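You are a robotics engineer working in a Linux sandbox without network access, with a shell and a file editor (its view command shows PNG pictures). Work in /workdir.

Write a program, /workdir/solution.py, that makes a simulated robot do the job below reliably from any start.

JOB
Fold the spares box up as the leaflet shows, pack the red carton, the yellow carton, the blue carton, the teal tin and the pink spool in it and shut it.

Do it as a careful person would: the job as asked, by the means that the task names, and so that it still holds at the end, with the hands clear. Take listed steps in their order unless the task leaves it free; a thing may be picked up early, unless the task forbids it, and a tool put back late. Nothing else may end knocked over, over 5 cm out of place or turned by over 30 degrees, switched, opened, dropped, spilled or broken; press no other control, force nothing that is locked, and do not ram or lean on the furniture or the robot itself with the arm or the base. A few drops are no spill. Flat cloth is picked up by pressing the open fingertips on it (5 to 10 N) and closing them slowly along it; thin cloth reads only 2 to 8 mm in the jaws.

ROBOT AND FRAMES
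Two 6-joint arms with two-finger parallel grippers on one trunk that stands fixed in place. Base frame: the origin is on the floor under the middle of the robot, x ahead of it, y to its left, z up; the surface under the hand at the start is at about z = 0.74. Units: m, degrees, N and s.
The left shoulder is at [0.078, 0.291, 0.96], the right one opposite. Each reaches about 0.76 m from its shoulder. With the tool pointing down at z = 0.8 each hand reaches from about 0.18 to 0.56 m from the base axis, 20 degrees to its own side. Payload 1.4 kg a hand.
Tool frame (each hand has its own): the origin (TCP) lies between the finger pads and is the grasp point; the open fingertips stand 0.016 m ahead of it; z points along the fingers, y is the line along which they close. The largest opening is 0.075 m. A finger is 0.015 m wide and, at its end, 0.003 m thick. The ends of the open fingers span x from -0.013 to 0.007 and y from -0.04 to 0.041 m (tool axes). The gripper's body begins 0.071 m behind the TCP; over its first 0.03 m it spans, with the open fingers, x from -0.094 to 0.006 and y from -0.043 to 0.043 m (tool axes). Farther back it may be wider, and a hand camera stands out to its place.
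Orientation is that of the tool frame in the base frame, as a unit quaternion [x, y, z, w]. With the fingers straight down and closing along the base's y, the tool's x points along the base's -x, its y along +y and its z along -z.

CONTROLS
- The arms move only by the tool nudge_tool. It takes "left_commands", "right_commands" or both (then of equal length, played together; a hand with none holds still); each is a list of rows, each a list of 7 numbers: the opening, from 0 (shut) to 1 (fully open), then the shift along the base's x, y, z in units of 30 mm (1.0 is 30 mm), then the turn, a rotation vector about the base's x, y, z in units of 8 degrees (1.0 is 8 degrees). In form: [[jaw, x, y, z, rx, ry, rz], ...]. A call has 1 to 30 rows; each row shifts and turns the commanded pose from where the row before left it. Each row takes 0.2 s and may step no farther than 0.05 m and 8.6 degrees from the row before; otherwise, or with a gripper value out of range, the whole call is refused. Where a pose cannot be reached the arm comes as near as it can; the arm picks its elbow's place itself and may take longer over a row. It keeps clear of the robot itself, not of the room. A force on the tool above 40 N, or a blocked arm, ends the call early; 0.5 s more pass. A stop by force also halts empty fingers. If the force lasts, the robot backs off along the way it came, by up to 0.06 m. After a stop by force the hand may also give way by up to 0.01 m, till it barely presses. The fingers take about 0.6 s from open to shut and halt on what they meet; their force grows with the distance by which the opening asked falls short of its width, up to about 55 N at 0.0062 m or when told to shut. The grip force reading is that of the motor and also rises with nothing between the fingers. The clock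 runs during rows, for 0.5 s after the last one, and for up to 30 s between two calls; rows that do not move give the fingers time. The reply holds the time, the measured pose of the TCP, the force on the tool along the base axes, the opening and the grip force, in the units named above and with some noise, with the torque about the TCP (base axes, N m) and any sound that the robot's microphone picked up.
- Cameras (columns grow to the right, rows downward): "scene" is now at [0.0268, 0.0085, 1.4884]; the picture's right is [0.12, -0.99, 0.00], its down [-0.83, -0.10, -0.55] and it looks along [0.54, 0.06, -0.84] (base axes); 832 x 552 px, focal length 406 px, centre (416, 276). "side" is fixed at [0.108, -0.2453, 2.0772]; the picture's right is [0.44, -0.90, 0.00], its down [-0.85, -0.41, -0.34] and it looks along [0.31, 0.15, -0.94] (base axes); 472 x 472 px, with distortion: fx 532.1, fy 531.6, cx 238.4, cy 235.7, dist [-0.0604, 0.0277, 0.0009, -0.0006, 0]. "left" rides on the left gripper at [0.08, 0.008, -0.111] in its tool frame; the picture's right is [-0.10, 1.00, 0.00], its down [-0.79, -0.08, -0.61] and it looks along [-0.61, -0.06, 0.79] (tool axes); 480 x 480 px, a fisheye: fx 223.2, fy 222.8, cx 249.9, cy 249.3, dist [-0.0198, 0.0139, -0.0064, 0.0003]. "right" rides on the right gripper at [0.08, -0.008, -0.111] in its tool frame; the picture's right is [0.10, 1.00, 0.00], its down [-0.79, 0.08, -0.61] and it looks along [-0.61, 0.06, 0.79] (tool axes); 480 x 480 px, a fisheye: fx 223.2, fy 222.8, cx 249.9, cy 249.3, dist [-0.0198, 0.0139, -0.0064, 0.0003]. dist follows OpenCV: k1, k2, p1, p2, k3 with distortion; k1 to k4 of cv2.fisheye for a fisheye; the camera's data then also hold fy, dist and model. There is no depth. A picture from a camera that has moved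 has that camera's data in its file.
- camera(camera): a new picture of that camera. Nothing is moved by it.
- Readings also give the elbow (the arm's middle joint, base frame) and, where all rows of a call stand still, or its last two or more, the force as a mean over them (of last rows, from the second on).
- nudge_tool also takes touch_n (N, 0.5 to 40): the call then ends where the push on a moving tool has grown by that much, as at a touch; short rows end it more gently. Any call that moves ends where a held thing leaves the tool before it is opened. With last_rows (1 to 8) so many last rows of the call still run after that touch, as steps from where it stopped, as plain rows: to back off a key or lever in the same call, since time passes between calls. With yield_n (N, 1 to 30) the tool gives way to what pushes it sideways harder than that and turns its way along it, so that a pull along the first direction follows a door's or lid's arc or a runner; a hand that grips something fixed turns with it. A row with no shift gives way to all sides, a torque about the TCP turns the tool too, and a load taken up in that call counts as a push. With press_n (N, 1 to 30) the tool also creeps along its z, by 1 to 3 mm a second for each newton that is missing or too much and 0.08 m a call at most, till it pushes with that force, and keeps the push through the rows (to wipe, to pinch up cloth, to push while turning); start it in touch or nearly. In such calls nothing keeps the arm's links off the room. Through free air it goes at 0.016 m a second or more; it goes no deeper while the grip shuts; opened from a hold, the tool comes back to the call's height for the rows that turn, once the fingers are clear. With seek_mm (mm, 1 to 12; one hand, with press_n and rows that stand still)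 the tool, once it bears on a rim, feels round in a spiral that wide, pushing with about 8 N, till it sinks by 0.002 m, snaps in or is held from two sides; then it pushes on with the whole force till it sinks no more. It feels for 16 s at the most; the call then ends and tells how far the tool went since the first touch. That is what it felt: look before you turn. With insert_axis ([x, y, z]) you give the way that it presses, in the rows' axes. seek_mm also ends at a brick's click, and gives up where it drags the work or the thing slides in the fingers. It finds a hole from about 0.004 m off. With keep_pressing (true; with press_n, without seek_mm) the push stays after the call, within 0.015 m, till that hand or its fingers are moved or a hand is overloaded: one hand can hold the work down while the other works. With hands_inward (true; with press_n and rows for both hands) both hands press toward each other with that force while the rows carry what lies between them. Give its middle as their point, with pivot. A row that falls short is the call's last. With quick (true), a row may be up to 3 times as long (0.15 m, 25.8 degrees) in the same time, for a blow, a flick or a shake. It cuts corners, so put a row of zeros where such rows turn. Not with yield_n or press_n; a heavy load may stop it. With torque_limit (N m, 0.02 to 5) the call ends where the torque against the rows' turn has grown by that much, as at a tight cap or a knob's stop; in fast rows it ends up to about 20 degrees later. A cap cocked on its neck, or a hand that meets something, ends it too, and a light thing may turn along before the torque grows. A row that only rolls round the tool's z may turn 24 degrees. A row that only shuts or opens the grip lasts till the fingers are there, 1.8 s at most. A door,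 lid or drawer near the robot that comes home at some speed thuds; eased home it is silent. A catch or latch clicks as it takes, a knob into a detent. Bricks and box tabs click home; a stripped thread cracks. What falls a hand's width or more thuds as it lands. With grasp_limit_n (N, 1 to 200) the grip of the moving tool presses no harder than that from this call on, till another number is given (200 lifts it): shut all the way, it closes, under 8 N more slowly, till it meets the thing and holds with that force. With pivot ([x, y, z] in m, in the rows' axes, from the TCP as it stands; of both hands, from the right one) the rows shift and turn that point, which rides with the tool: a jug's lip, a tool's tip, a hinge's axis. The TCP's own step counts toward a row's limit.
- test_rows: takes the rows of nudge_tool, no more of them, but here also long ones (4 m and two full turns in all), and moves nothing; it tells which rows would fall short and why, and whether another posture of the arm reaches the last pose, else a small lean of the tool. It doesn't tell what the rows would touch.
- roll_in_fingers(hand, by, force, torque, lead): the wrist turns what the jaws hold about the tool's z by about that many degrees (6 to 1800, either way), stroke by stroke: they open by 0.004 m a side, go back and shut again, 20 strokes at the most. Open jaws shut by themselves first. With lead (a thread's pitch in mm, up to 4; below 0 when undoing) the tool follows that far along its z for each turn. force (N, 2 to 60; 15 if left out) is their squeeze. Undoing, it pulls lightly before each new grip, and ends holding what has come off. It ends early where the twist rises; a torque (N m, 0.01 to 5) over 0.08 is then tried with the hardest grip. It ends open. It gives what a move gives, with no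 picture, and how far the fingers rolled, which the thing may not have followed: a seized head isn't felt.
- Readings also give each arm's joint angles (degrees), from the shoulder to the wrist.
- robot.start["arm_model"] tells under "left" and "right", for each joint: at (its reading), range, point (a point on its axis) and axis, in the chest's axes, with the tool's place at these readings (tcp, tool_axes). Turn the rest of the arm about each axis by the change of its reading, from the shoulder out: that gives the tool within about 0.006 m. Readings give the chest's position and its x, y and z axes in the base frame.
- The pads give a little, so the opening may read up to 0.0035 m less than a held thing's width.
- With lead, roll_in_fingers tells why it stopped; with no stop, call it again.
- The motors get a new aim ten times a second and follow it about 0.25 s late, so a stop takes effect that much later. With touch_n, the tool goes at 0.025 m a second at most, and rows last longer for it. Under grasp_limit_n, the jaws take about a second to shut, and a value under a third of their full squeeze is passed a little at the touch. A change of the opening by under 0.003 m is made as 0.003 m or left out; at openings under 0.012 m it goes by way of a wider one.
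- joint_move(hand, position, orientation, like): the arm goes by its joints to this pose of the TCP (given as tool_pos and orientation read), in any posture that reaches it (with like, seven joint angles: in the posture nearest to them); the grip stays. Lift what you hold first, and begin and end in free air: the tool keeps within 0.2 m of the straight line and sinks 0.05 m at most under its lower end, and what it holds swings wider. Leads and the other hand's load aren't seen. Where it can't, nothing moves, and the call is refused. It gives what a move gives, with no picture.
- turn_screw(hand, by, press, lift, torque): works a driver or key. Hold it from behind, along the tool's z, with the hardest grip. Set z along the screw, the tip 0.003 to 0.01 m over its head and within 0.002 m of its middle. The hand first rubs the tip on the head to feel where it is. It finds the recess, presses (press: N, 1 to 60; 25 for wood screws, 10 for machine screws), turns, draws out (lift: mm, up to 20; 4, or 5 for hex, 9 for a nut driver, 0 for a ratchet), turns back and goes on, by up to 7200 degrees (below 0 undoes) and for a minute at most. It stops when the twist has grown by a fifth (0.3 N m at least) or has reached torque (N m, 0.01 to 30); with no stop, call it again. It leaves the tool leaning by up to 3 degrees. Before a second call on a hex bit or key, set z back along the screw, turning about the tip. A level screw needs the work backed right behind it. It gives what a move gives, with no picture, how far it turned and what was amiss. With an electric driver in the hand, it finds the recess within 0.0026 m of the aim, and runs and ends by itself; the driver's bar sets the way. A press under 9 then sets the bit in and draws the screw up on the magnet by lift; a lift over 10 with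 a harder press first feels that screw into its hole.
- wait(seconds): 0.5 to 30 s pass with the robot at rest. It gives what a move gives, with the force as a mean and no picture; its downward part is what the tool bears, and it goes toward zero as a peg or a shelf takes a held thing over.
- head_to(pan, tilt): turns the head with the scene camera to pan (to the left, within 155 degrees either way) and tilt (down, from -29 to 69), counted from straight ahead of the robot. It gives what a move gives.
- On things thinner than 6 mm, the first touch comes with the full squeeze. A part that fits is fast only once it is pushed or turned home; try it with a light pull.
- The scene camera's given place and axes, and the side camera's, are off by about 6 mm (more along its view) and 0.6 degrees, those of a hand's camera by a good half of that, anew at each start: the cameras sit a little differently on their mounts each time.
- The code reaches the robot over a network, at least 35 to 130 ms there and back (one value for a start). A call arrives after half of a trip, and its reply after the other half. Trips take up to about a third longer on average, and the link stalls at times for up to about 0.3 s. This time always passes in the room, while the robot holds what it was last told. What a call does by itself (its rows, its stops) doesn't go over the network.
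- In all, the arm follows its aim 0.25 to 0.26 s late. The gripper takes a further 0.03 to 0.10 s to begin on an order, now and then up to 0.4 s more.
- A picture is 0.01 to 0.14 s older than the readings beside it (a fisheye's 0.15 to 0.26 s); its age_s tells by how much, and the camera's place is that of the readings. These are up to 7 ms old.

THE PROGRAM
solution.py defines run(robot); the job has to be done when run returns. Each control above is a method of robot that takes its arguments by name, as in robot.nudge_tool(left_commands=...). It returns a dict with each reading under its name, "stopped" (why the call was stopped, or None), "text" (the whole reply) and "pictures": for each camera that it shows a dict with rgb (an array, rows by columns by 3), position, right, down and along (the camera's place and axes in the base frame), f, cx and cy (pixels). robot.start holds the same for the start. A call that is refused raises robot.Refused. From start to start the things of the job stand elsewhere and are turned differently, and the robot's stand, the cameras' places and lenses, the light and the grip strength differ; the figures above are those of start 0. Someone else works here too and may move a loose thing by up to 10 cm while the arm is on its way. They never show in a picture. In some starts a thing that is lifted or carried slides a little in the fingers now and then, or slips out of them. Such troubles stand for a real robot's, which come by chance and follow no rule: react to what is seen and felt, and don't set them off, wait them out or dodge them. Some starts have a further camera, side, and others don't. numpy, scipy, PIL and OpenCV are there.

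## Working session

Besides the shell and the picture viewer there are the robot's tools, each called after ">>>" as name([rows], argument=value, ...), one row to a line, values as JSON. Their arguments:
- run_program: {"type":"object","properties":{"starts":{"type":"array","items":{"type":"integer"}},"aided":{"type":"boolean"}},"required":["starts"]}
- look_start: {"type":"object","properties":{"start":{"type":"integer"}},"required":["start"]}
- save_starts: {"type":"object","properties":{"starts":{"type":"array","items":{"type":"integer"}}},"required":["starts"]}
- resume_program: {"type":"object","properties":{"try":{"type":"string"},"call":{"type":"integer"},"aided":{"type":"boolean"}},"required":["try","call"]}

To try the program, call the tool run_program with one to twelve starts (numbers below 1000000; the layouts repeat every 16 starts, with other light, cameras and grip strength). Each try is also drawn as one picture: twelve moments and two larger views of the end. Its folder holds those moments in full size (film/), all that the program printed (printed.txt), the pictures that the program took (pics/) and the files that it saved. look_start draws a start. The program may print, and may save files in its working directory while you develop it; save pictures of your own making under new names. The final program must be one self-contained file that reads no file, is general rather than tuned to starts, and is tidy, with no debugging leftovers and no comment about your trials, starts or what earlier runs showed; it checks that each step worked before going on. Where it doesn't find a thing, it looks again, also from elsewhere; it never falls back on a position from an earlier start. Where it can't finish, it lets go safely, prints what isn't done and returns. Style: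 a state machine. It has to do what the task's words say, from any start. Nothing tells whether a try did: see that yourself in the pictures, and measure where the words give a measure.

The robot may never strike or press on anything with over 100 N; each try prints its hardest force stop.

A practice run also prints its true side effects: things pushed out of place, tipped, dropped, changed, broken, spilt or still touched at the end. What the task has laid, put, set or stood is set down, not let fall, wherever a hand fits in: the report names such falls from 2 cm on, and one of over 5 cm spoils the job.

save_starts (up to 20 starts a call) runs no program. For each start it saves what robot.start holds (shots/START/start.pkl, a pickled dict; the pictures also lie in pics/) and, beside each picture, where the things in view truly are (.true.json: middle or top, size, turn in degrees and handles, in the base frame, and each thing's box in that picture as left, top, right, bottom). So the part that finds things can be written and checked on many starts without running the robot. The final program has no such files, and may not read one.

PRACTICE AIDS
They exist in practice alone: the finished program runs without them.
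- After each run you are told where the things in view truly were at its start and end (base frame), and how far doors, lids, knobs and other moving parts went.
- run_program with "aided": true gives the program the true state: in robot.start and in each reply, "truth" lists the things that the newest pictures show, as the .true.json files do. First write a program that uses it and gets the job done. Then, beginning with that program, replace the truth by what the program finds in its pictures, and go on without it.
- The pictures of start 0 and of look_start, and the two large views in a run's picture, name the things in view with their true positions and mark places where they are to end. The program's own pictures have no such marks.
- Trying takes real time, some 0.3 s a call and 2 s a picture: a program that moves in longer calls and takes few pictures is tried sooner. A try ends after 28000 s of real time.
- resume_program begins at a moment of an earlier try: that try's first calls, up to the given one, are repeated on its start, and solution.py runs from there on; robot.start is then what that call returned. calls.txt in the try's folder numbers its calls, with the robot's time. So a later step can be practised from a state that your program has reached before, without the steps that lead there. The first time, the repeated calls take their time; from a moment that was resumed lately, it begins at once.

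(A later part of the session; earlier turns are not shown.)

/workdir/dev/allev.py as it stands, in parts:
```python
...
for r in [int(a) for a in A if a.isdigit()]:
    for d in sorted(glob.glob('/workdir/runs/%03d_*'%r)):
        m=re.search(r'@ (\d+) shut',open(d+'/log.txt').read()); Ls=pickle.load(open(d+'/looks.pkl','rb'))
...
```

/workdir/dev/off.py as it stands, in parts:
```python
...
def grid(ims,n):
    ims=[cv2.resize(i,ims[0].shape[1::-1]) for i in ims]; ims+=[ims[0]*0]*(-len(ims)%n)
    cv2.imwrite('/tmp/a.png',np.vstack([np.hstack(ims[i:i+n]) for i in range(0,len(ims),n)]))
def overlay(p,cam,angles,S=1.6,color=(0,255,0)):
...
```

```bash
cd /workdir && cat > dev/ends.py <<'E'
# ends.py RUN : last scene picture of each try
import sys,glob,cv2,numpy as np,os
ims=[]
for d in sorted(glob.glob('/workdir/runs/%03d_*'%int(sys.argv[1])),key=lambda d:int(d.split('start')[1])):
    f=sorted(glob.glob(d+'/pics/*_scene.png'),key=lambda f:int(os.path.basename(f).split('_')[0]))[-1]
    i=cv2.resize(cv2.imread(f)[110:470,160:640],(400,300)); cv2.putText(i,d.split('start')[1],(5,22),0,0.7,(0,0,255),2); ims.append(i)
ims+=[ims[0]*0]*(-len(ims)%4)
cv2.imwrite('/tmp/a.png',np.vstack([np.hstack(ims[i:i+4]) for i in range(0,len(ims),4)]))
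E
python3 dev/ends.py 99
```

```text
(no output)
```

View /tmp/a.png

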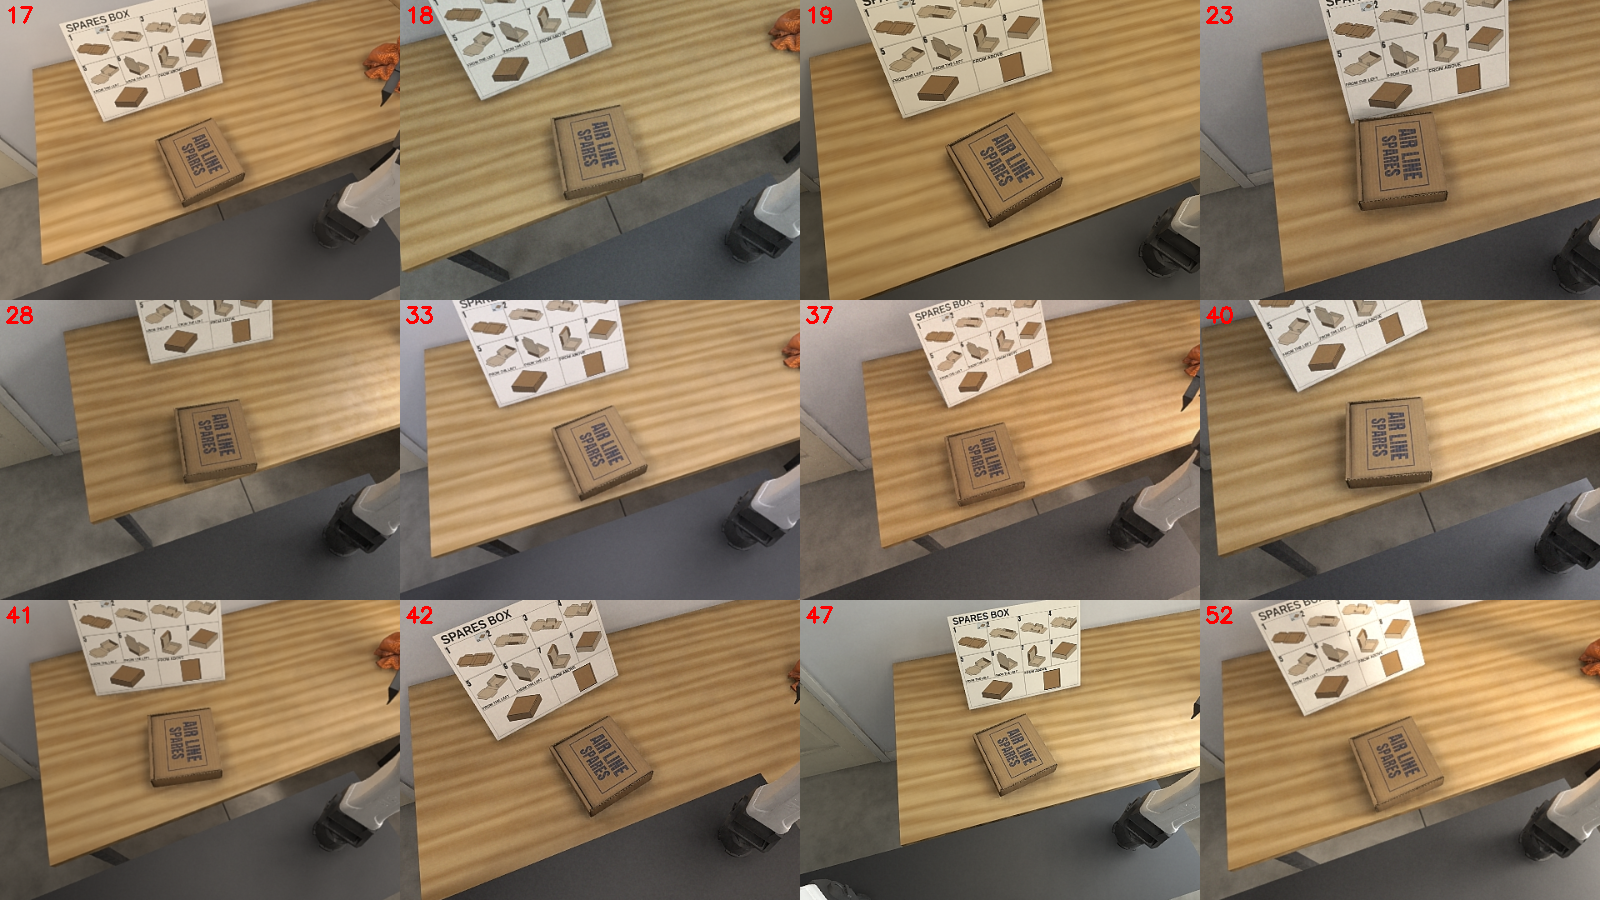

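View /workdir/runs/099_start17/film.png

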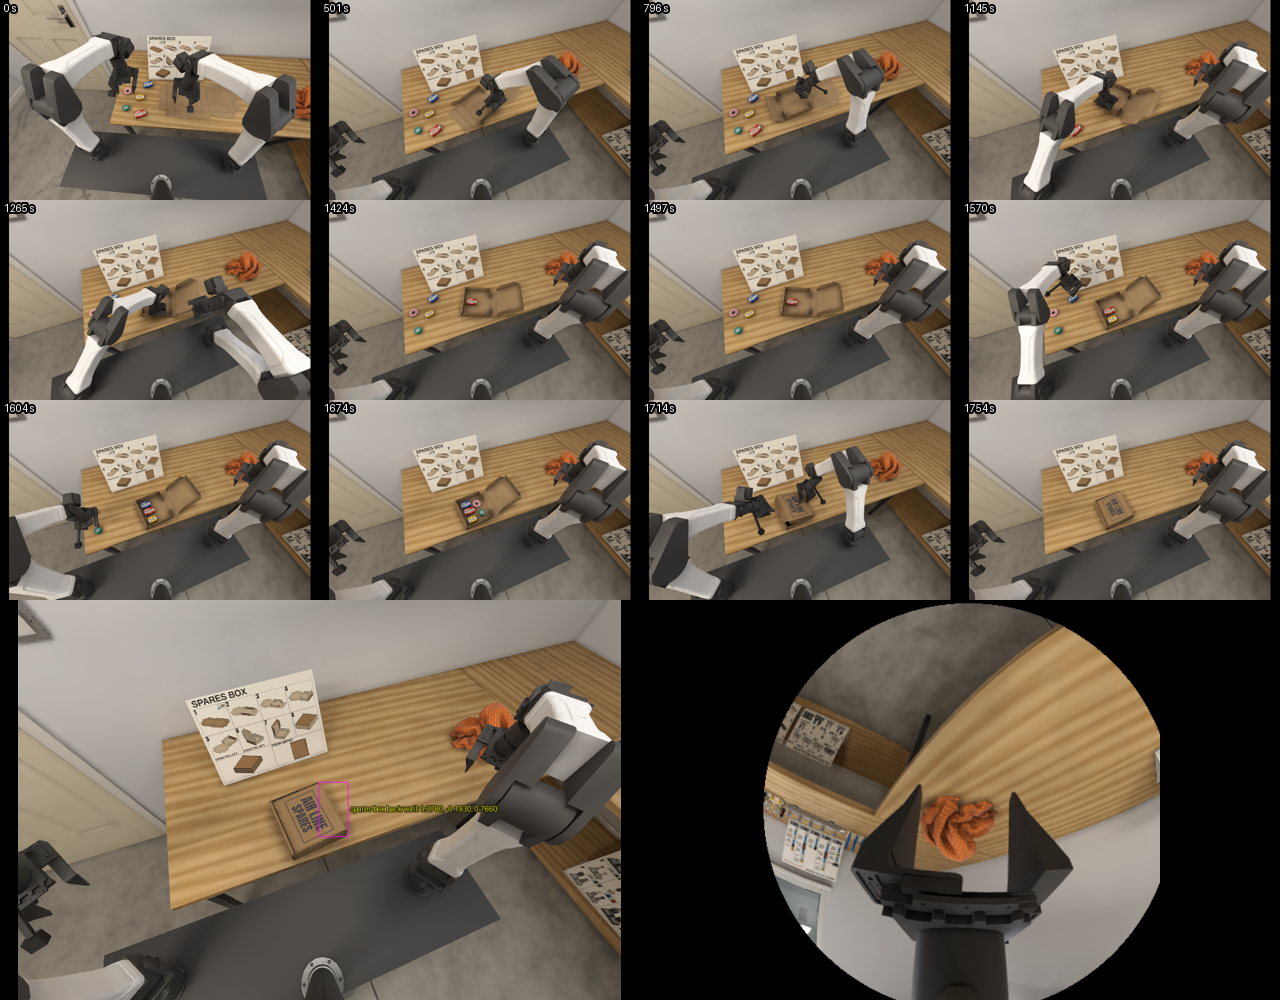

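```bash
cd /workdir && sed -n 1,175p src/j_tray.py
```

```text
# ---------------------------------------------------------------- folding the tray

WALL, FRONT_STRIP = 49.0, 102.5
FIRM_REACH = 568.0  # farther ahead the arm gives too much for a pinch
SIDE_STANDS = {"near side": (10, 50, 35), "far side": (-20, -50, 5)}  # where along a side the right hand lifts; where the left holds
EARS = {"far back ear": (0, 120), "near back ear": (0, 120), "far front ear": (-50, 170), "near front ear": (50, 170)}
SPRUNG, ROLLED, LOCKED = ({"front": front, "top": top, "inner": inner} for front, top, inner in ((52, 54, 62), (89.5, 78, 102), (89.5, 88, 92)))
TRAY = {**LOCKED, **dict.fromkeys(family(["near side", "far side"]), 89.5)}


def set_after(peak):
    """The angle to which a crease springs back from a peak."""
    return 0.62 * (min(peak, 161) - 15.5)


def pincher(panel, inset, sign, lean, along, tilt, width, press=22, pull=0, squeeze=0):
    """One fingertip presses the card inside a panel's crease; the other is a width away, toward the panel's edge."""
    axes = turn(panel.axis * tilt) @ upright(wrap(bearing(-sign * panel.outward) - 90), lean * panel.axis)
    place = panel.hinge + along * panel.axis - (inset + 2.7) * panel.outward + Z * (1.5 + 6 * abs(sin(lean)))
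    return Goal(place, axes, width - squeeze, jaw(sign, width + 5.4), -Z * press - panel.outward * pull)


class Lifter:
    """A sloping finger under a panel's edge; called with an angle, it gives the goal that holds the panel there."""

    def __init__(self, name, rest, sign, along, slope, lean):
        panel = PANELS[name]
        self.out, self.rest, self.sign, self.slope = panel.outward, rest, sign, slope
        self.crease = panel.hinge + np.abs(panel.axis) * along
        self.axes = turn(-panel.axis * slope) @ upright(wrap(bearing(sign * self.out) - 90), lean * panel.axis)

    def ray(self, angle):
        return self.out * cos(angle) + Z * sin(angle)

    def underside(self, angle, radius):
        return self.crease + radius * self.ray(angle) - CARD / 2 * self.ray(angle + 90)

    @property
    def start(self):
        return self(self.rest).slack(9 * self.out)


class SideLifter(Lifter):
    LEVER = 0.72 * WALL

    def __call__(self, angle):
        place, edge = self.underside(angle, self.LEVER), self.underside(angle, WALL)
        if angle < 90 - self.slope:
            height = min(self.LEVER, WALL * sin(angle) - min(WALL * sin(self.rest) - 1, 10))
            place = edge - self.ray(90 - self.slope) * (edge[2] - height) / cos(self.slope)
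        wedge = -self.out * np.interp(angle, (30, 55), (9, 6)) + Z * np.interp(angle - self.rest, (0, 10, 38), (0, 4, 1))
        push = self.ray(angle + 90) * np.interp(angle, (135, 145, 165), (6.5, 14, 25))
        strain = np.interp(angle - self.rest, (0, 35), (np.interp(self.rest, (20, 40), (1, 0.2)), 1))
        return Goal(place, self.axes, 45, jaw(self.sign, 45), strain * (wedge + (push - wedge) * np.interp(angle, (55, 90), (0, 1))))


class FrontLifter(Lifter):
    def __call__(self, angle):
        overlap = np.interp(angle, (50, 80), (min(10, FRONT_STRIP * sin(self.rest)), 14))
        place = self.underside(angle, FRONT_STRIP) - overlap * self.ray(max(angle, 90 - self.slope))
        wedge = -self.out * np.interp(angle, (15, 45, 80), (6, 3, 0))
        push = self.ray(angle + 90) * np.interp(angle - self.rest, (0, 15), (0, 2.4))
        return Goal(place, self.axes, 30, jaw(self.sign, 30), wedge + push)


def ear_grip(name, side, ear, flip, pitch, opening=0):
    """A grip from above on the faces of an ear, at some angles of the ear and its side."""
    panel = PANELS[name]
    out = PANELS[panel.parent].outward
    grip = face_grip(panel.hinge, turn(Z * pitch) @ -out, flip, opening)
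    lever, depth = (47, 14) if grip.axes[:, 0] @ panel.outward > 0 else (34, 24)
    return grip.but(out * (149.5 - depth) + panel.outward * lever).moved(panel_frames({panel.parent: side, name: ear})[name])


class Roller:
    """Open jaws astride the front wall: the inner finger rolls the inner wall over, the outer one backs the front wall."""

    def __init__(self, angles, sign, along, slope, lean):
        self.front, self.top, self.begun = angles["front"], angles["top"], angles["top"] + angles["inner"]
        self.sign, self.along, self.slope, self.axes = sign, along, slope, upright(90 - 90 * sign, -lean * X)

    def tipping(self, front, curl):
        """The inner finger pushes the inner wall, which is curled over by some angle."""
        top = min(90, self.top + 0.6 * (curl - self.begun))
        inner = panel_frames({"front": front, "top": top, "inner": curl - top})["inner"]
        lever = np.interp(curl, (55, 100), (28, 18))
        place = apply(inner, (self.along, 147.5 + lever, 0)) if front + curl >= 90 else apply(inner, (self.along, 194, 0)) - 18.5 * Z
        force = inner[:3, 2] * np.interp(curl - self.begun, (0, 10, 25), (0, 4, 10))
        force[1] = min(force[1], -3 * (curl > self.begun))
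        return Goal(place, turn(-X * self.slope) @ self.axes, 44, jaw(-self.sign, 49.4), force)

    def backing(self, front, tilt, push, width=38):
        """The outer finger pushes the front wall itself."""
        goal = Goal((self.along, 93, 41), turn(-X * tilt) @ self.axes, width, jaw(self.sign, width), -push * Y)
        return goal.moved(about(PANELS["front"].hinge, X * (front - 90)))

    def inside(self, height, width, press, inward=7):
        """The inner finger is down in the tray, leaning inward."""
        return Goal((self.along, 93 - width + 42 * sin(inward), height), turn(X * inward) @ self.axes, width,
                    jaw(-self.sign, width), (0, -3, -press))

    def over(self):
        """The way by which the front wall comes upright and the inner wall level."""
        if self.begun > 60:
            way = [self.backing(front, 17, push) for front, push in np.linspace((self.front, 0), (90, 6), 6)]
            return [way[0].back(40), way[0].but(Y * 8), *way]
        return ([self.tipping(self.front, self.begun)]
                + [self.tipping(front, self.begun + 10) for front in np.linspace(self.front, 88, 7)[3:]]
                + [self.tipping(90, max(curl, self.begun + 10)) for curl in (40, 55, 70, 85)])

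    def closer(self):
        """The way by which the closing jaws slide the inner finger along the inner wall to near its crease."""
        return [self.backing(90, tilt, 0, width).but(force=(0, -5, -press))
                for tilt, width, press in ((20, 34, 6), (28, 28, 5), (38, 23.5, 6), (34, 23.5, 14))]


class Tray(Hands):
    """The leaflet's folds up to the locked front wall."""

    def pinch(self, name, length, inset, tilt):
        """Bends a flat panel up a little by a grip between its edge and the card behind its crease.

        Returns how far the hand had tilted when it last had the edge.
        """
        panel, arm, rest = PANELS[name], self.arms["right"], max(0, self.angles[name])
        span = inset + length * cos(rest) + 1.5 * sin(rest)
        level = -atan(CARD, span) - 0.7 if rest < 12 else 0

        def make(*values):
            goals = [pincher(panel, inset, *values, level, OPEN), pincher(panel, inset, *values, tilt, 35)]
            edge = goals[0].place + span * panel.outward
            return {"right": goals, "on table": [edge], "toll": excess(apply(self.box, edge)[0] - FIRM_REACH) / 5}
        values = self.arrange(make, [(0, 9), (0, 10)], SIGNS, [name])

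        def at(*state, **more):
            return pincher(panel, inset, *values, *state, **more)
        start = at(level, span + 12).slack(-5 * panel.outward)
        ready = start.but(Z * (9 + length * sin(rest)))
        self.travel("right", start)
        self.go("right", ready, speed=70, rest=2)
        self.confirm("right")
        shift = self.settle("right", ready) * (1, 1, 0) - 1.5 * Z
        self.go("right", start.but(shift), at(level, span).slack(shift), at(level, span), speed=30)
        self.go("right", at(level, span, pull=2, squeeze=8), rest=6, grasp_limit_n=12)
        held = 0
        for angle in [*range(4, tilt - 3, 7), tilt]:
            self.go("right", at(angle, arm.width - 1, pull=3, squeeze=7), grasp_limit_n=13 + angle / 70)
            if arm.grip < 2.5:
                break
            held = angle
        self.go("right", at(0.6 * angle, OPEN, press=16), speed=50, rest=1, grasp_limit_n=FULL_GRIP)
        self.go("right", at(0.4 * angle, OPEN).slack(), at(0, OPEN).slack(Z * 70), speed=70, rest=1)
        return held

    def heave(self, hand, lifter, holder, peak):
        """Pushes a panel over to a peak angle and lets it spring back, while the other hand holds the card down."""
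        start = lifter.start
        self.hold_down(other(hand), holder)
        self.travel(hand, start)
        self.go(hand, start.but(Z * 15), speed=60, rest=2)
        self.confirm(hand)
        self.go(hand, start.but(Z * 15), start.but(Z * 6))
        level = Z * (self.feel_table(hand, start.but(-Z * start.place[2])) if start.place[2] < 5 else 0)

        def at(angle, effort=1.0):
            goal = lifter(angle)
            return goal.but(level * np.interp(angle, (60, 120), (1, 0.5)), force=effort * goal.force)
        angles = np.arange(peak, lifter.rest + 4, -12)[::-1]
        self.go(hand, start.but(level), at(lifter.rest, 0), at(lifter.rest), rest=1)
        self.go(hand, *map(at, np.linspace(lifter.rest, max(lifter.rest + 4, 28), 4)), speed=35)
        if self.off(hand, self.here(hand)) @ lifter.out < -45:
            raise Trouble("the finger hasn't got under the card")
        shift = self.trace(hand, map(at, angles[(angles > 32) & (angles < 138)]))
        self.go(hand, *(at(angle).but(shift) for angle in np.linspace(min(peak, 138), peak, 4)), speed=35, rest=2)
        self.go(hand, *map(at, np.linspace(peak, set_after(peak) - 15, 6), (0.8, 0.6, 0.4, 0.2, 0, 0)), speed=60)
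```

```bash
cd /workdir && grep -n "cal " runs/099_start37/log.txt | cut -c1-220; ./sh1 99 37 sides 2 70 | cut -c1-170
```

```text
8:# 29 cal left True (12, np.float64(0.72)) [-0.2  0.5  0.9 -0.  -0.1 -2.4 -0.  -0.2 -0.3 -3.   5.1 -6.9 -0.  -0.8 -0.4  4.   7.2  6.3]
11:# 55 cal right True (12, np.float64(0.84)) [-0.1  0.5  1.4  3.4  0.3  0.2  0.3 -0.2 -0.1  0.1  1.9 -1.1  0.3 -1.   0.1 19.9  6.4  6.5]
@ 104 sides t=213
107 look 7 198 0.90 d[0 0 0] err[-4 4 0] 
108 tak3 R[-102 0 22] off[-1 0 1] F[0 -1 1] w40.0 box=[456 -277 -5]
109 clo1 R[-102 0 22] off[-3 0 -1] F[1 0 -1] w2.2 g36 box=[456 -276 -5]
111 lea1 R[-102 2 22] off[-1 -1 0] F[-1 0 0] w36.0 box=[427 -221 -6]
# 115 look 8 282 0.94 d[2 0 0] err[-4 3 0] Sf -0(0)
= pinch far side 0.1/0 [1 0 1] at [423 -218 -6]  moved
117 pin20 R[86 -1 12] off[0 1 0] F[-1 0 0] w69.1 
119 look 9 181 0.85 d[2 0 0] err[-2 3 0] 
121 pin23 R[91 -1 3] off[1 3 -3] F[0 1 20] w56.5 box=[423 -221 -5]
122 pin24 R[91 -1 3] off[2 2 -4] F[2 1 20] w52.9 g10 box=[424 -221 -5]
123 pin27 R[91 -1 3] off[-6 1 -6] F[5 1 20] w52.6 g9 Sf=8 box=[424 -221 -6]
124 pin27 R[91 -1 3] off[-8 1 -7] F[5 2 20] w52.2 g16 Sf=15 box=[423 -221 -6]
125 pin27 R[91 -1 3] off[-9 1 -8] F[7 1 19] w51.1 g9 Sf=21
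126 pin27 R[91 -1 3] off[-11 1 -10] F[5 1 19] w44.3 Sn=89 Sf=6 box=[421 -221 -5]
127 pin31 R[91 -1 3] off[-2 -1 -4] F[1 1 14] w74.2 
128 pin32 R[91 -1 73] off[-1 -1 0] F[-1 1 0] w74.9 box=[420 -221 -5]
131 look 10 272 0.92 d[-7 -1 0] err[-2 3 -1] 
= sweep_side far side 3.3/0 [right 1 4 12 17 28 21 -79 41] at [418 -218 -6]  
134 look 11 233 0.84 d[-2 0 0] err[-4 3 -1] 
135 hol3 L[-22 30 11] off[-2 1 -2] F[3 -2 0] w60.1 
137 hol4 L[-22 30 3] off[-3 7 -5] F[-4 0 23] w59.8 box=[420 -222 -5]
139 hea5 R[159 -16 16] off[-1 -1 -2] F[-1 0 0] w44.6 box=[421 -222 -5]
141 look 12 131 0.65 d[2 -1 0] err[-3 3 -1] 
142 hea7 R[159 -16 7] off[1 0 4] F[-2 0 1] w44.6 Sf=2
143 fee3 R[159 -16 -3] off[1 1 11] F[-7 0 4] w44.6 
144 hea14 R[150 -16 9] off[-57 1 0] F[-1 0 2] w44.6 Sf=4
145 hea15 R[145 -16 28] off[-62 7 4] F[6 0 -1] w44.6 
# TROUBLE the finger hasn't got under the card heave<sweep_side
```

```bash
cd /workdir && sed -n 175,260p src/j_tray.py; grep -E "^= |hea1|heave\+(7|14|15)|feel|TROUBLE|^# .*look" runs/099_start37/log.txt | sed -n 8,75p | cut -c1-150
```

```text
        self.go(hand, *map(at, np.linspace(peak, set_after(peak) - 15, 6), (0.8, 0.6, 0.4, 0.2, 0, 0)), speed=60)

    def start_side(self, name):
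        self.expect({name: 9})
        held = self.pinch(name, WALL, 8, 25)
        self.review("right")
        return held > 15 or self.angles[name] > 5

    def sweep_side(self, name):
        rest, (along, hold_u, hold_v), peak = max(self.angles[name], 5), SIDE_STANDS[name], 166

        def both(hand, sign, aside, slope, lean, u, v, yaw, holder_lean):
            mirror = 1 if hand == "right" else -1
            lifter = SideLifter(name, rest, sign, mirror * along + aside, slope, lean)
            return hand, lifter, presser(hold_u + u, mirror * hold_v + aside + v, mirror * yaw, holder_lean, 4 * lifter.out - 22 * Z)

        def make(*values):
            hand, lifter, holder = both(*values)
            return {hand: [lifter.start, lifter(rest), lifter(90), lifter(peak), lifter(80).slack(Z * 45)], other(hand): [holder],
                    "on table": [lifter.start.place]}
        hand, lifter, holder = both(*self.arrange(
            make, [(0, 25), (14, 4), (0, 15), (0, 25), (0, 25), (-50, 40), (15, 20)], product(HANDS, (1, -1)), [name]))
        self.expect({name: 91, **dict.fromkeys(family([name]) - {name}, -41)},
                    *({name: angle, **dict.fromkeys(family([name]) - {name}, 0)} for angle in (30, 50, 70)))
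        self.heave(hand, lifter, holder, peak)
        self.review(hand)

    def fold_ear(self, name):
        side, rest, (u, v) = PANELS[name].parent, self.angles[name], EARS[name]

        def grips(flip, pitch, angles, opening=0):
            return [ear_grip(name, np.interp(angle - rest, (0, 40), (self.angles[side], 89)), angle, flip, pitch, opening)
                    for angle in angles]

        def make(flip, whole, part, pitch, *hold):
            goals = grips(flip, pitch, np.linspace(rest, 163 if whole else part, 5), 20)
            return {"right": goals + [goal.but(Z * 36) for goal in goals[:3:2]], "left": [presser(*hold, -16 * Z)],
                    "toll": 0 if whole else 2.5}
        flip, whole, part, pitch, *hold = self.arrange(
            make, [(70, 10), (2, 9), (u, 25), (v, 12), (-45, 40), (15, 20)], product((1, -1), {True, rest > 12}), [side])
        peak = 163 if whole else part
        self.hold_down("left", presser(*hold, -16 * Z))
        start, end = grips(flip, pitch, (rest, set_after(peak - 5)), 36)
        self.fly("right", start.back(38))
        self.confirm("right")
        self.expect({name: set_after(peak - 8), side: self.angles[side]}, {name: set_after(peak - 24)})
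        self.go("right", start.back(38), start, speed=70)
        self.close_on_card("right", start)
        self.go("right", *grips(flip, pitch, np.linspace(rest, peak, 12)), speed=90, rest=2)
        self.go("right", *grips(flip, pitch, np.linspace(peak, set_after(peak - 5), 6)), speed=90)
        self.end_fold("right")
        self.review("right")

    def front_slope(self):
        """The angle at which the end of the front wall's strip stands from its foot."""
        _, out, up = apply(panel_frames(self.angles)["inner"], (0, 194, 1.5)) - PANELS["front"].hinge
        return atan(up, out)

    def start_front(self):
        self.expect({"inner": 12})
        held = self.pinch("inner", 46.5, 5, 40)
        self.review("right")
        return held > 20 or self.angles["inner"] > 7

    def lift_front(self):
        rest, peak = max(self.front_slope(), 4), 98

        def both(sign, along, slope, lean, *hold):
            return FrontLifter("front", rest, sign, along, slope, lean), presser(*hold, 4 * Y - 20 * Z)

        def make(*values):
            lifter, holder = both(*values)
            return {"left": [lifter.start, lifter(rest), lifter(50), lifter(peak)], "right": [holder]}
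        values = self.arrange(make, [(0, 12), (18, 6), (0, 8), (0, 25), (-30, 25), (45, 40), (20, 20)], SIGNS, ["front"])
        self.expect({"front": set_after(peak - 15), "inner": self.angles["inner"]})
        self.heave("left", *both(*values), peak)
        self.go("left", self.here("left").but(Y * 15), speed=60)
        self.review("left")

    def roll_over(self):
        """Rolls the inner wall over the ears.

        A hard push close to the wall's top sets the crease there. The jaws then close at the inner wall's very foot,
        as higher up they would wedge it on the floor.
        """
        def both(sign, along, slope, lean, *hold):
# 104 look 6 278 0.91 d[2 -1 0] err[-4 4 0] Sn 92(90) FEn -41(-41) BEn -41(-41) 2s
# 115 look 8 282 0.94 d[2 0 0] err[-4 3 0] Sf -0(0) 1s
= pinch far side 0.1/0 [1 0 1] at [423 -218 -6]  moved
= sweep_side far side 3.3/0 [right 1 4 12 17 28 21 -79 41] at [418 -218 -6]  
    142 heave+7 R[159 -16 7] off[1 0 4] F[-2 0 1] w44.6 g0 Sf=2
    143 feel_table+3 R[159 -16 -3] off[1 1 11] F[-7 0 4] w44.6 g0 
    144 heave+14 R[150 -16 9] off[-57 1 0] F[-1 0 2] w44.6 g0 Sf=4
    145 heave+15 R[145 -16 28] off[-62 7 4] F[6 0 -1] w44.6 g0 
# TROUBLE the finger hasn't got under the card heave<sweep_side
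# 158 look 13 323 0.88 d[0 0 0] err[-4 3 -1] Sf 4(4) BEf -0(0) FEf -0(0) 4s
= pinch far side 0.0/0 [1 0 0] at [417 -219 -6]  
# 175 look 15 274 0.92 d[-8 -1 0] err[-3 3 0] Sf 11(11) 1s
= sweep_side far side 3.1/0 [right 1 3 13 17 28 21 -80 41] at [411 -219 -5]  
    186 heave+7 R[157 -17 7] off[4 0 6] F[-1 0 2] w45.0 g0 Sf=4
    187 feel_table+3 R[157 -17 -3] off[4 0 12] F[0 0 4] w45.0 g0 
    188 heave+14 R[148 -17 10] off[-62 2 0] F[1 0 0] w45.0 g0 Sf=7
    189 heave+15 R[144 -17 23] off[-55 7 8] F[2 0 -1] w45.0 g0 
# TROUBLE the finger hasn't got under the card heave<sweep_side
# 202 look 18 329 0.89 d[-1 0 0] err[-3 3 0] Sf 7(7) BEf -0(0) FEf -1(0) 4s
= pinch far side 0.0/0 [1 0 0] at [411 -220 -5]  
# 220 look 20 282 0.95 d[-4 -1 0] err[-2 3 0] Sf 13(13) 1s
= sweep_side far side 3.2/0 [right 1 3 13 18 30 23 -73 39] at [408 -220 -5]  
    231 heave+7 R[156 -17 7] off[-1 0 4] F[-1 -1 3] w44.6 g0 Sf=2
    232 feel_table+3 R[156 -17 -3] off[-1 1 11] F[0 0 4] w44.6 g0 
    233 heave+14 R[147 -17 9] off[-61 3 0] F[0 -1 3] w44.6 g0 Sf=8
    234 heave+15 R[143 -17 21] off[-62 8 8] F[2 0 0] w45.0 g0 
# TROUBLE the finger hasn't got under the card heave<sweep_side
# 247 look 23 336 0.91 d[0 0 0] err[-4 3 0] Sf 8(8) BEf 1(0) FEf -0(0) 4s
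= pinch far side 0.0/0 [1 0 0] at [407 -220 -5]  
# 265 look 25 269 0.91 d[-7 0 0] err[-3 3 0] Sf 13(13) 1s
= sweep_side far side 3.3/0 [right 1 10 14 14 35 27 -50 40] at [401 -220 -4]  
    276 heave+7 R[156 -10 7] off[-9 -1 4] F[0 0 3] w45.0 g0 Sf=4
    277 feel_table+3 R[156 -10 -3] off[-8 -1 11] F[-2 -2 5] w45.0 g0 
    278 heave+14 R[147 -10 9] off[-70 3 -1] F[2 0 2] w45.0 g0 Sf=8 box=[405 -224 -4]
    279 heave+15 R[143 -10 21] off[-69 8 5] F[3 -1 -1] w45.0 g0 
# TROUBLE the finger hasn't got under the card heave<sweep_side
# 292 look 28 326 0.88 d[-1 0 0] err[-4 3 -1] Sf 10(8) BEf -0(0) FEf -0(0) 4s
= pinch far side 0.0/0 [1 0 0] at [401 -221 -5]  
# 309 look 30 272 0.92 d[-10 0 0] err[-4 3 0] Sf 13(13) 1s
= sweep_side far side 3.2/0 [right 1 0 16 16 30 22 -76 42] at [391 -220 -4]  
    320 heave+7 R[156 -20 7] off[1 0 5] F[-2 1 2] w44.6 g0 Sf=6
    321 feel_table+3 R[156 -20 -3] off[2 0 11] F[3 0 2] w44.6 g0 
    322 heave+14 R[147 -20 9] off[-67 0 2] F[-4 -1 1] w44.6 g0 Sf=8
    323 heave+15 R[143 -20 21] off[-60 6 13] F[3 -1 -1] w44.6 g0 
# TROUBLE the finger hasn't got under the card heave<sweep_side
# 336 look 33 328 0.88 d[0 0 0] err[-3 4 0] Sf 12(8) BEf 5(0) FEf -3(0) 4s
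= pinch far side 0.0/0 [1 0 0] at [392 -220 -4]  
# 353 look 35 270 0.91 d[-13 -2 1] err[-4 4 0] Sf 7(8) 1s
= sweep_side far side 2.0/0 [right 1 17 14 -3 -32 5 -72 35] at [379 -221 -3]  
    363 heave+7 R[158 -3 7] off[-4 -2 1] F[-6 0 2] w44.6 g0 Sf=3
    364 feel_table+3 R[158 -3 -3] off[-3 -1 8] F[-1 0 4] w44.6 g0 
    365 heave+14 R[149 -3 6] off[-81 -1 1] F[0 0 0] w44.6 g0 Sf=7
    366 heave+15 R[144 -3 23] off[-77 0 7] F[0 0 -1] w44.6 g0 
# TROUBLE the finger hasn't got under the card heave<sweep_side
# 379 look 38 333 0.86 d[-1 0 0] err[-4 3 0] Sf 9(7) BEf 7(0) FEf -2(0) 4s
= pinch far side 0.0/0 [1 0 0] at [379 -222 -3]  
# 396 look 40 276 0.92 d[-13 -1 0] err[-4 3 0] Sf 9(12) 1s
= sweep_side far side 1.7/0 [right 1 9 15 6 -35 4 -69 26] at [366 -222 -3]  
    406 heave+7 R[157 -11 7] off[0 0 2] F[-1 2 0] w45.4 g0 
    407 feel_table+3 R[157 -11 -3] off[0 0 6] F[0 0 4] w45.4 g0 
    408 heave+14 R[148 -11 4] off[-4 1 3] F[11 0 2] w46.1 g4 Sf=17
    409 heave+15 R[143 -11 19] off[-11 2 8] F[5 0 -1] w46.1 g4 Sf=43
# 426 look 43 274 0.93 d[-1 0 0] err[-4 3 0] Sf 90(89) BEf -42(-39) FEf -40(-39) 2s
= fold_ear far side 0.0/0 [1 1 70 4 -1 120 -45 19] at [362 -206 -28]  moved
# 457 look 48 270 0.95 d[0 0 0] err[-4 3 0] BEf 89(86) Sf 89(89) 1s
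= fold_ear near side 0.2/0 [1 1 70 -2 4 122 -51 21] at [407 -214 9]  moved
# 500 look 55 352 0.94 d[2 0 0] err[-3 4 -1] BEn 87(86) Sn 88(89) 1s
= fold_ear far side 1.9/0 [-1 1 70 -10 -68 170 -81 21] at [454 -303 34]  moved
```

```bash
cd /workdir && cat src/e_arm.py
```

```text
# ---------------------------------------------------------------- an arm

OPEN = 75.0
TIP = vec(0, 0, 15.5)
STIFFNESS = vec(80, 80, 80, 10, 10, 10) * 1000 * np.pi / 180  # N mm per degree
WRIST, CUFF, FOREARM_KINK = vec(-44.4, 0, -166.3), 74.0, 13.77
LIMITS = np.array([(-148, -88, 24, -88, -88, -118), (148, 118, 175, 88, 88, 118)], float)
LAG = vec(0.1, 0.27, 0.15, 0.13, 0.14, 0.13)  # by how much friction keeps each joint behind its aim
NOD_STOP = 84.0
FARTHEST_AIM = 215.0  # an arm that trails its aim by much more counts as blocked
# balls that fill the hand, the fingers' ends last: centre in the tool frame, radius, and the jaw they ride on
HAND_BALLS = np.array(
    [(-40, 0, -168, 37, 0), (-44, 0, -133, 33, 0), (-65, 0, -92, 28, 0), (-20, 0, -92, 28, 0), (35, 0, -111, 12, 0), (84, 0, -115, 21, 0)]
    + [(x, s * y, z, radius, s * rides) for x, y, z, radius, rides in (
        (-6, 38, -64, 14, 0), (-44, 38, -64, 14, 0), (-82, 38, -64, 14, 0), (-8, 13, -56, 15, 1), (-45, 13, -54, 15, 1),
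        (-80, 6, -56, 12, 1), (-4, 8, -33, 10, 1), (-38, 7, -33, 10, 1), (-1, 3, -11, 6, 1), (-22, 3, -11, 6, 1), (-1, 1, 10, 4, 1))
       for s in (-1, 1)], float)
RADII = np.r_[50, 75, 42, 36, 52, 40, HAND_BALLS[:, 3]]


def room(joints):
    """By how many degrees postures stay clear of the joints' limits, and of having the wrist over the shoulder."""
    return np.minimum(np.minimum(joints - LIMITS[0], LIMITS[1] - joints).min(-1), joints[..., 1] + joints[..., 2] / 2 - 5)


class Goal:
    """Puts a point of the tool (anchor) at a place, with the tool's axes, its opening and the force it exerts."""

    def __init__(self, place, axes, opening=0.0, anchor=TIP, force=(0, 0, 0)):
        self.place, self.axes, self.opening = np.array(place, float), axes, float(opening)
        self.anchor, self.force = np.array(anchor, float), np.array(force, float)

    @property
    def tool(self):
        return pose(self.axes, self.place - self.axes @ self.anchor)

    def but(self, shift=(0, 0, 0), **changes):
        return Goal(**{**vars(self), "place": self.place + shift, **changes})

    def slack(self, shift=(0, 0, 0), **changes):
        return self.but(shift, force=(0, 0, 0), **changes)

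    def back(self, distance):
        return self.slack(-distance * self.axes[:, 2])

    def moved(self, frame):
        rotation = frame[:3, :3]
        return self.but(place=apply(frame, self.place), axes=rotation @ self.axes, force=rotation @ self.force)

    def toward(self, other, share):
        def mix(a, b):
            return a + (b - a) * share
        axes = turn(rotvec(other.axes @ self.axes.T) * share) @ self.axes
        return Goal(mix(self.place, other.place), axes, mix(self.opening, other.opening),
                    mix(self.anchor, other.anchor), mix(self.force, other.force))


class Arm:
    """One arm's kinematics, and the errors that lie between its readings and its true pose."""
    # joint offsets, turn and shift of the camera on its mount, turn and shift of the whole arm
    ERROR_SPREAD = vec(2, 2, 2, 3, 3, 3, 0.4, 0.4, 0.4, 3, 3, 4, 1, 1, 1, 15, 15, 12)
    WORK_CENTRE = vec(420, -100, TABLE_Z)

    def __init__(self, name, start):
        model = start["arm_model"][name]
        foot, shoulder, _, elbow, cuff, _, _ = 1000 * (np.array(model["point"]) + start["chest position"])
        self.name = name
        self.base = vec(*foot[:2], shoulder[2])
        self.offset, self.upper, self.fore = np.linalg.norm(np.diff([self.base, shoulder, elbow, cuff], axis=0), axis=1)
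        self.errors = np.zeros(18)
        self.read(start)
        self.nominal_mount = inverse(self.chain(self.joints)[0]) @ Picture(start["pictures"][name]).pose
        self.aim_here(self.width)

    def chain(self, joints):
        """The tool's pose and each joint's point and axis, for any number of postures."""
        swing, lift, bend, nod, tilt, roll = np.moveaxis(joints, -1, 0)
        plane = spin(Z, swing)
        upper, fore, cuff = (plane @ spin(Y, angle) for angle in (lift, lift + bend - FOREARM_KINK, lift + bend + nod))
        axes = cuff @ spin(X, tilt) @ spin(Z, roll)
        links = [0 * plane[..., 0], self.offset * plane[..., 0], self.upper * upper[..., 2], self.fore * fore[..., 2],
                 CUFF * cuff[..., 2], -WRIST[2] * axes[..., 2]]
        points = self.base + np.cumsum(np.stack(links, -2), -2)
        hinges = np.stack([plane[..., 2], plane[..., 1], plane[..., 1], plane[..., 1], cuff[..., 0], axes[..., 2]], -2)
        return pose(axes, points[..., 4, :] - axes @ WRIST), points, hinges

    def solve(self, tool):
        """Joint angles for any number of tool poses; out of reach, the elbow passes its limit."""
        axes = tool[..., :3, :3]
        wrist = tool[..., :3, 3] + axes @ WRIST - self.base
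        swing = bearing(wrist)
        m = spin(Z, -swing) @ axes
        slope = atan(m[..., 0, 2], m[..., 2, 2]) % 360
        out, up = np.hypot(wrist[..., 0], wrist[..., 1]) - self.offset - CUFF * sin(slope), wrist[..., 2] - CUFF * cos(slope)
        span = np.hypot(out, up)
        lift = atan(out, up) - acos((self.upper ** 2 + span ** 2 - self.fore ** 2) / (2 * self.upper * span))
        bend = acos((span ** 2 - self.upper ** 2 - self.fore ** 2) / (2 * self.upper * self.fore)) + FOREARM_KINK
        bend = bend - np.maximum(span - self.upper - self.fore, 0)
        return np.stack([swing, lift, bend, slope - lift - bend, acos(m[..., 1, 2]) - 90, atan(m[..., 1, 0], m[..., 1, 1])], -1)

    def read(self, reply):
        def value(key):
            return np.array(reply[f"{self.name}_{key}"], float)
        self.joints = self.solve(pose(Rotation.from_quat(value("orientation")).as_matrix(), 1000 * value("tool_pos")))
        self.width, self.grip, self.force = 1000 * float(value("grip_width")), float(value("grip_force")), value("ft_force")

    def aim_here(self, opening):
        """Takes the measured pose as the commanded one."""
        self.aim, self.lead = self.joints.copy(), np.zeros(6)
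        self.goal = Goal(self.at(), self.tool[:3, :3], min(opening, OPEN))

    def skew(self, errors):
        return about(self.WORK_CENTRE, errors[12:15], errors[15:])

    def true_tool(self, joints, errors):
        return self.skew(errors) @ self.chain(joints + errors[:6])[0]

    def mount(self, errors):
        return self.nominal_mount @ pose(turn(errors[6:9]), errors[9:12])

    @property
    def tool(self):
        return self.true_tool(self.joints, self.errors)

    @property
    def camera(self):
        return self.tool @ self.mount(self.errors)

    def at(self, anchor=TIP):
        return apply(self.tool, anchor)

    def joints_for(self, tool):
        return self.solve(inverse(self.skew(self.errors)) @ tool) - self.errors[:6]

    def postures(self, goals):
        """The joints at some goals, and their aims: beyond by as much as the goals' forces make them give."""
        joints = self.joints_for(np.array([goal.tool for goal in goals]))
        tools, points, hinges = self.chain(joints)
        levers = apply(tools, [[goal.anchor] for goal in goals]) - points
        sweeps = np.cross(hinges, levers)
        give = (sweeps * [[goal.force] for goal in goals]).sum(-1) / STIFFNESS
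        beyond = np.linalg.norm((sweeps * np.radians(give)[..., None]).sum(1), axis=1, keepdims=True)
        return joints, joints + give / np.maximum(beyond / FARTHEST_AIM, 1)

    def posture(self, goal):
        return self.postures([goal])[1][0]

    def balls(self, joints, openings, errors):
        """Centres of the balls that stand for the arm's bulk, for a list of postures."""
        tools, points, hinges = self.chain(joints + errors[:6])
        elbow, cuff, wrist = points[:, 2], points[:, 3], points[:, 4]
        forearm = 0.94 * (elbow - cuff) + 0.23 * np.cross(hinges[:, 2], elbow - cuff)
        limb = [elbow, *(cuff + forearm * share for share in (0.86, 0.53, 0.26, 0)), wrist - 65 * hinges[:, 4]]
        hand = HAND_BALLS[:, :3] + np.reshape(openings, (-1, 1, 1)) / 2 * HAND_BALLS[:, 4:] * Y
        return apply(self.skew(errors), np.concatenate([np.stack(limb, 1), apply(tools, hand)], 1))

    def calibrate(self, views, finger_marks):
        """Fits the errors to camera poses seen at some postures and to where the own fingers show."""
        picture, points, pixels, across = finger_marks

        def misfit(errors):
            mount = self.mount(errors)
            parts = [errors / self.ERROR_SPREAD,
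                     ((picture.pixels(apply(inverse(mount), points)) - pixels) * across).sum(1) / 0.6]
            for joints, camera in views:
                told, seen = self.true_tool(joints, errors), camera @ inverse(mount)
                below = vec(*seen[:2, 3], TABLE_Z)
                motion = told @ inverse(seen)
                parts += [(apply(motion, below) - below) / 0.7, rotvec(motion) / 0.3]
            return np.concatenate(parts)
        result = least_squares(misfit, self.errors, loss="soft_l1", f_scale=2.0, x_scale=self.ERROR_SPREAD)
        self.errors = result.x
        return np.sqrt(np.mean(result.fun[18:] ** 2))


def find_fingers(pictures, mount):
    """Points on the open fingers' outline, where a hand's pictures show them, and the outline's normals there."""
    picture = pictures[0]
    red = cv2.GaussianBlur(np.median([p.rgb[..., 0] for p in pictures], axis=0).astype(np.float32), (0, 0), 0.7)
    outline = [(5.7, np.interp(z, (-42.5, -12.6, 13.5), (57.5, 44.3, 40.2)), z) for z in (-36, -28, -20, -6, 0, 5, 10)]
    points = np.array([vec(x, s * y, z) for s in (-1, 1) for x, y, z in outline + [(5.2, 39, 15.5)] * 4])
    outward = np.array([n for s in (-1, 1) for n in [s * Y] * len(outline) + [Z] * 4])

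    def show(places):
        return picture.pixels(apply(inverse(mount), places))
    across = unit(show(points + outward) - show(points))
    shifts = np.mgrid[-9:9.1:0.75, -8:8.1:0.5, -9:9.1:0.75].reshape(3, -1).T
    shown = show(points + shifts[:, None])
    contrast = picture.sample(shown + 1.5 * across, red) - picture.sample(shown - 1.5 * across, red)
    pixels = shown[contrast.sum(1).argmax()]
    offsets = np.arange(-3, 3.1, 0.25)
    rise = np.maximum(np.gradient(picture.sample(pixels[:, None] + across[:, None] * offsets[:, None], red), axis=1), 1e-3) ** 3
    return picture, points, pixels + across * (rise @ offsets / rise.sum(1))[:, None], across
```

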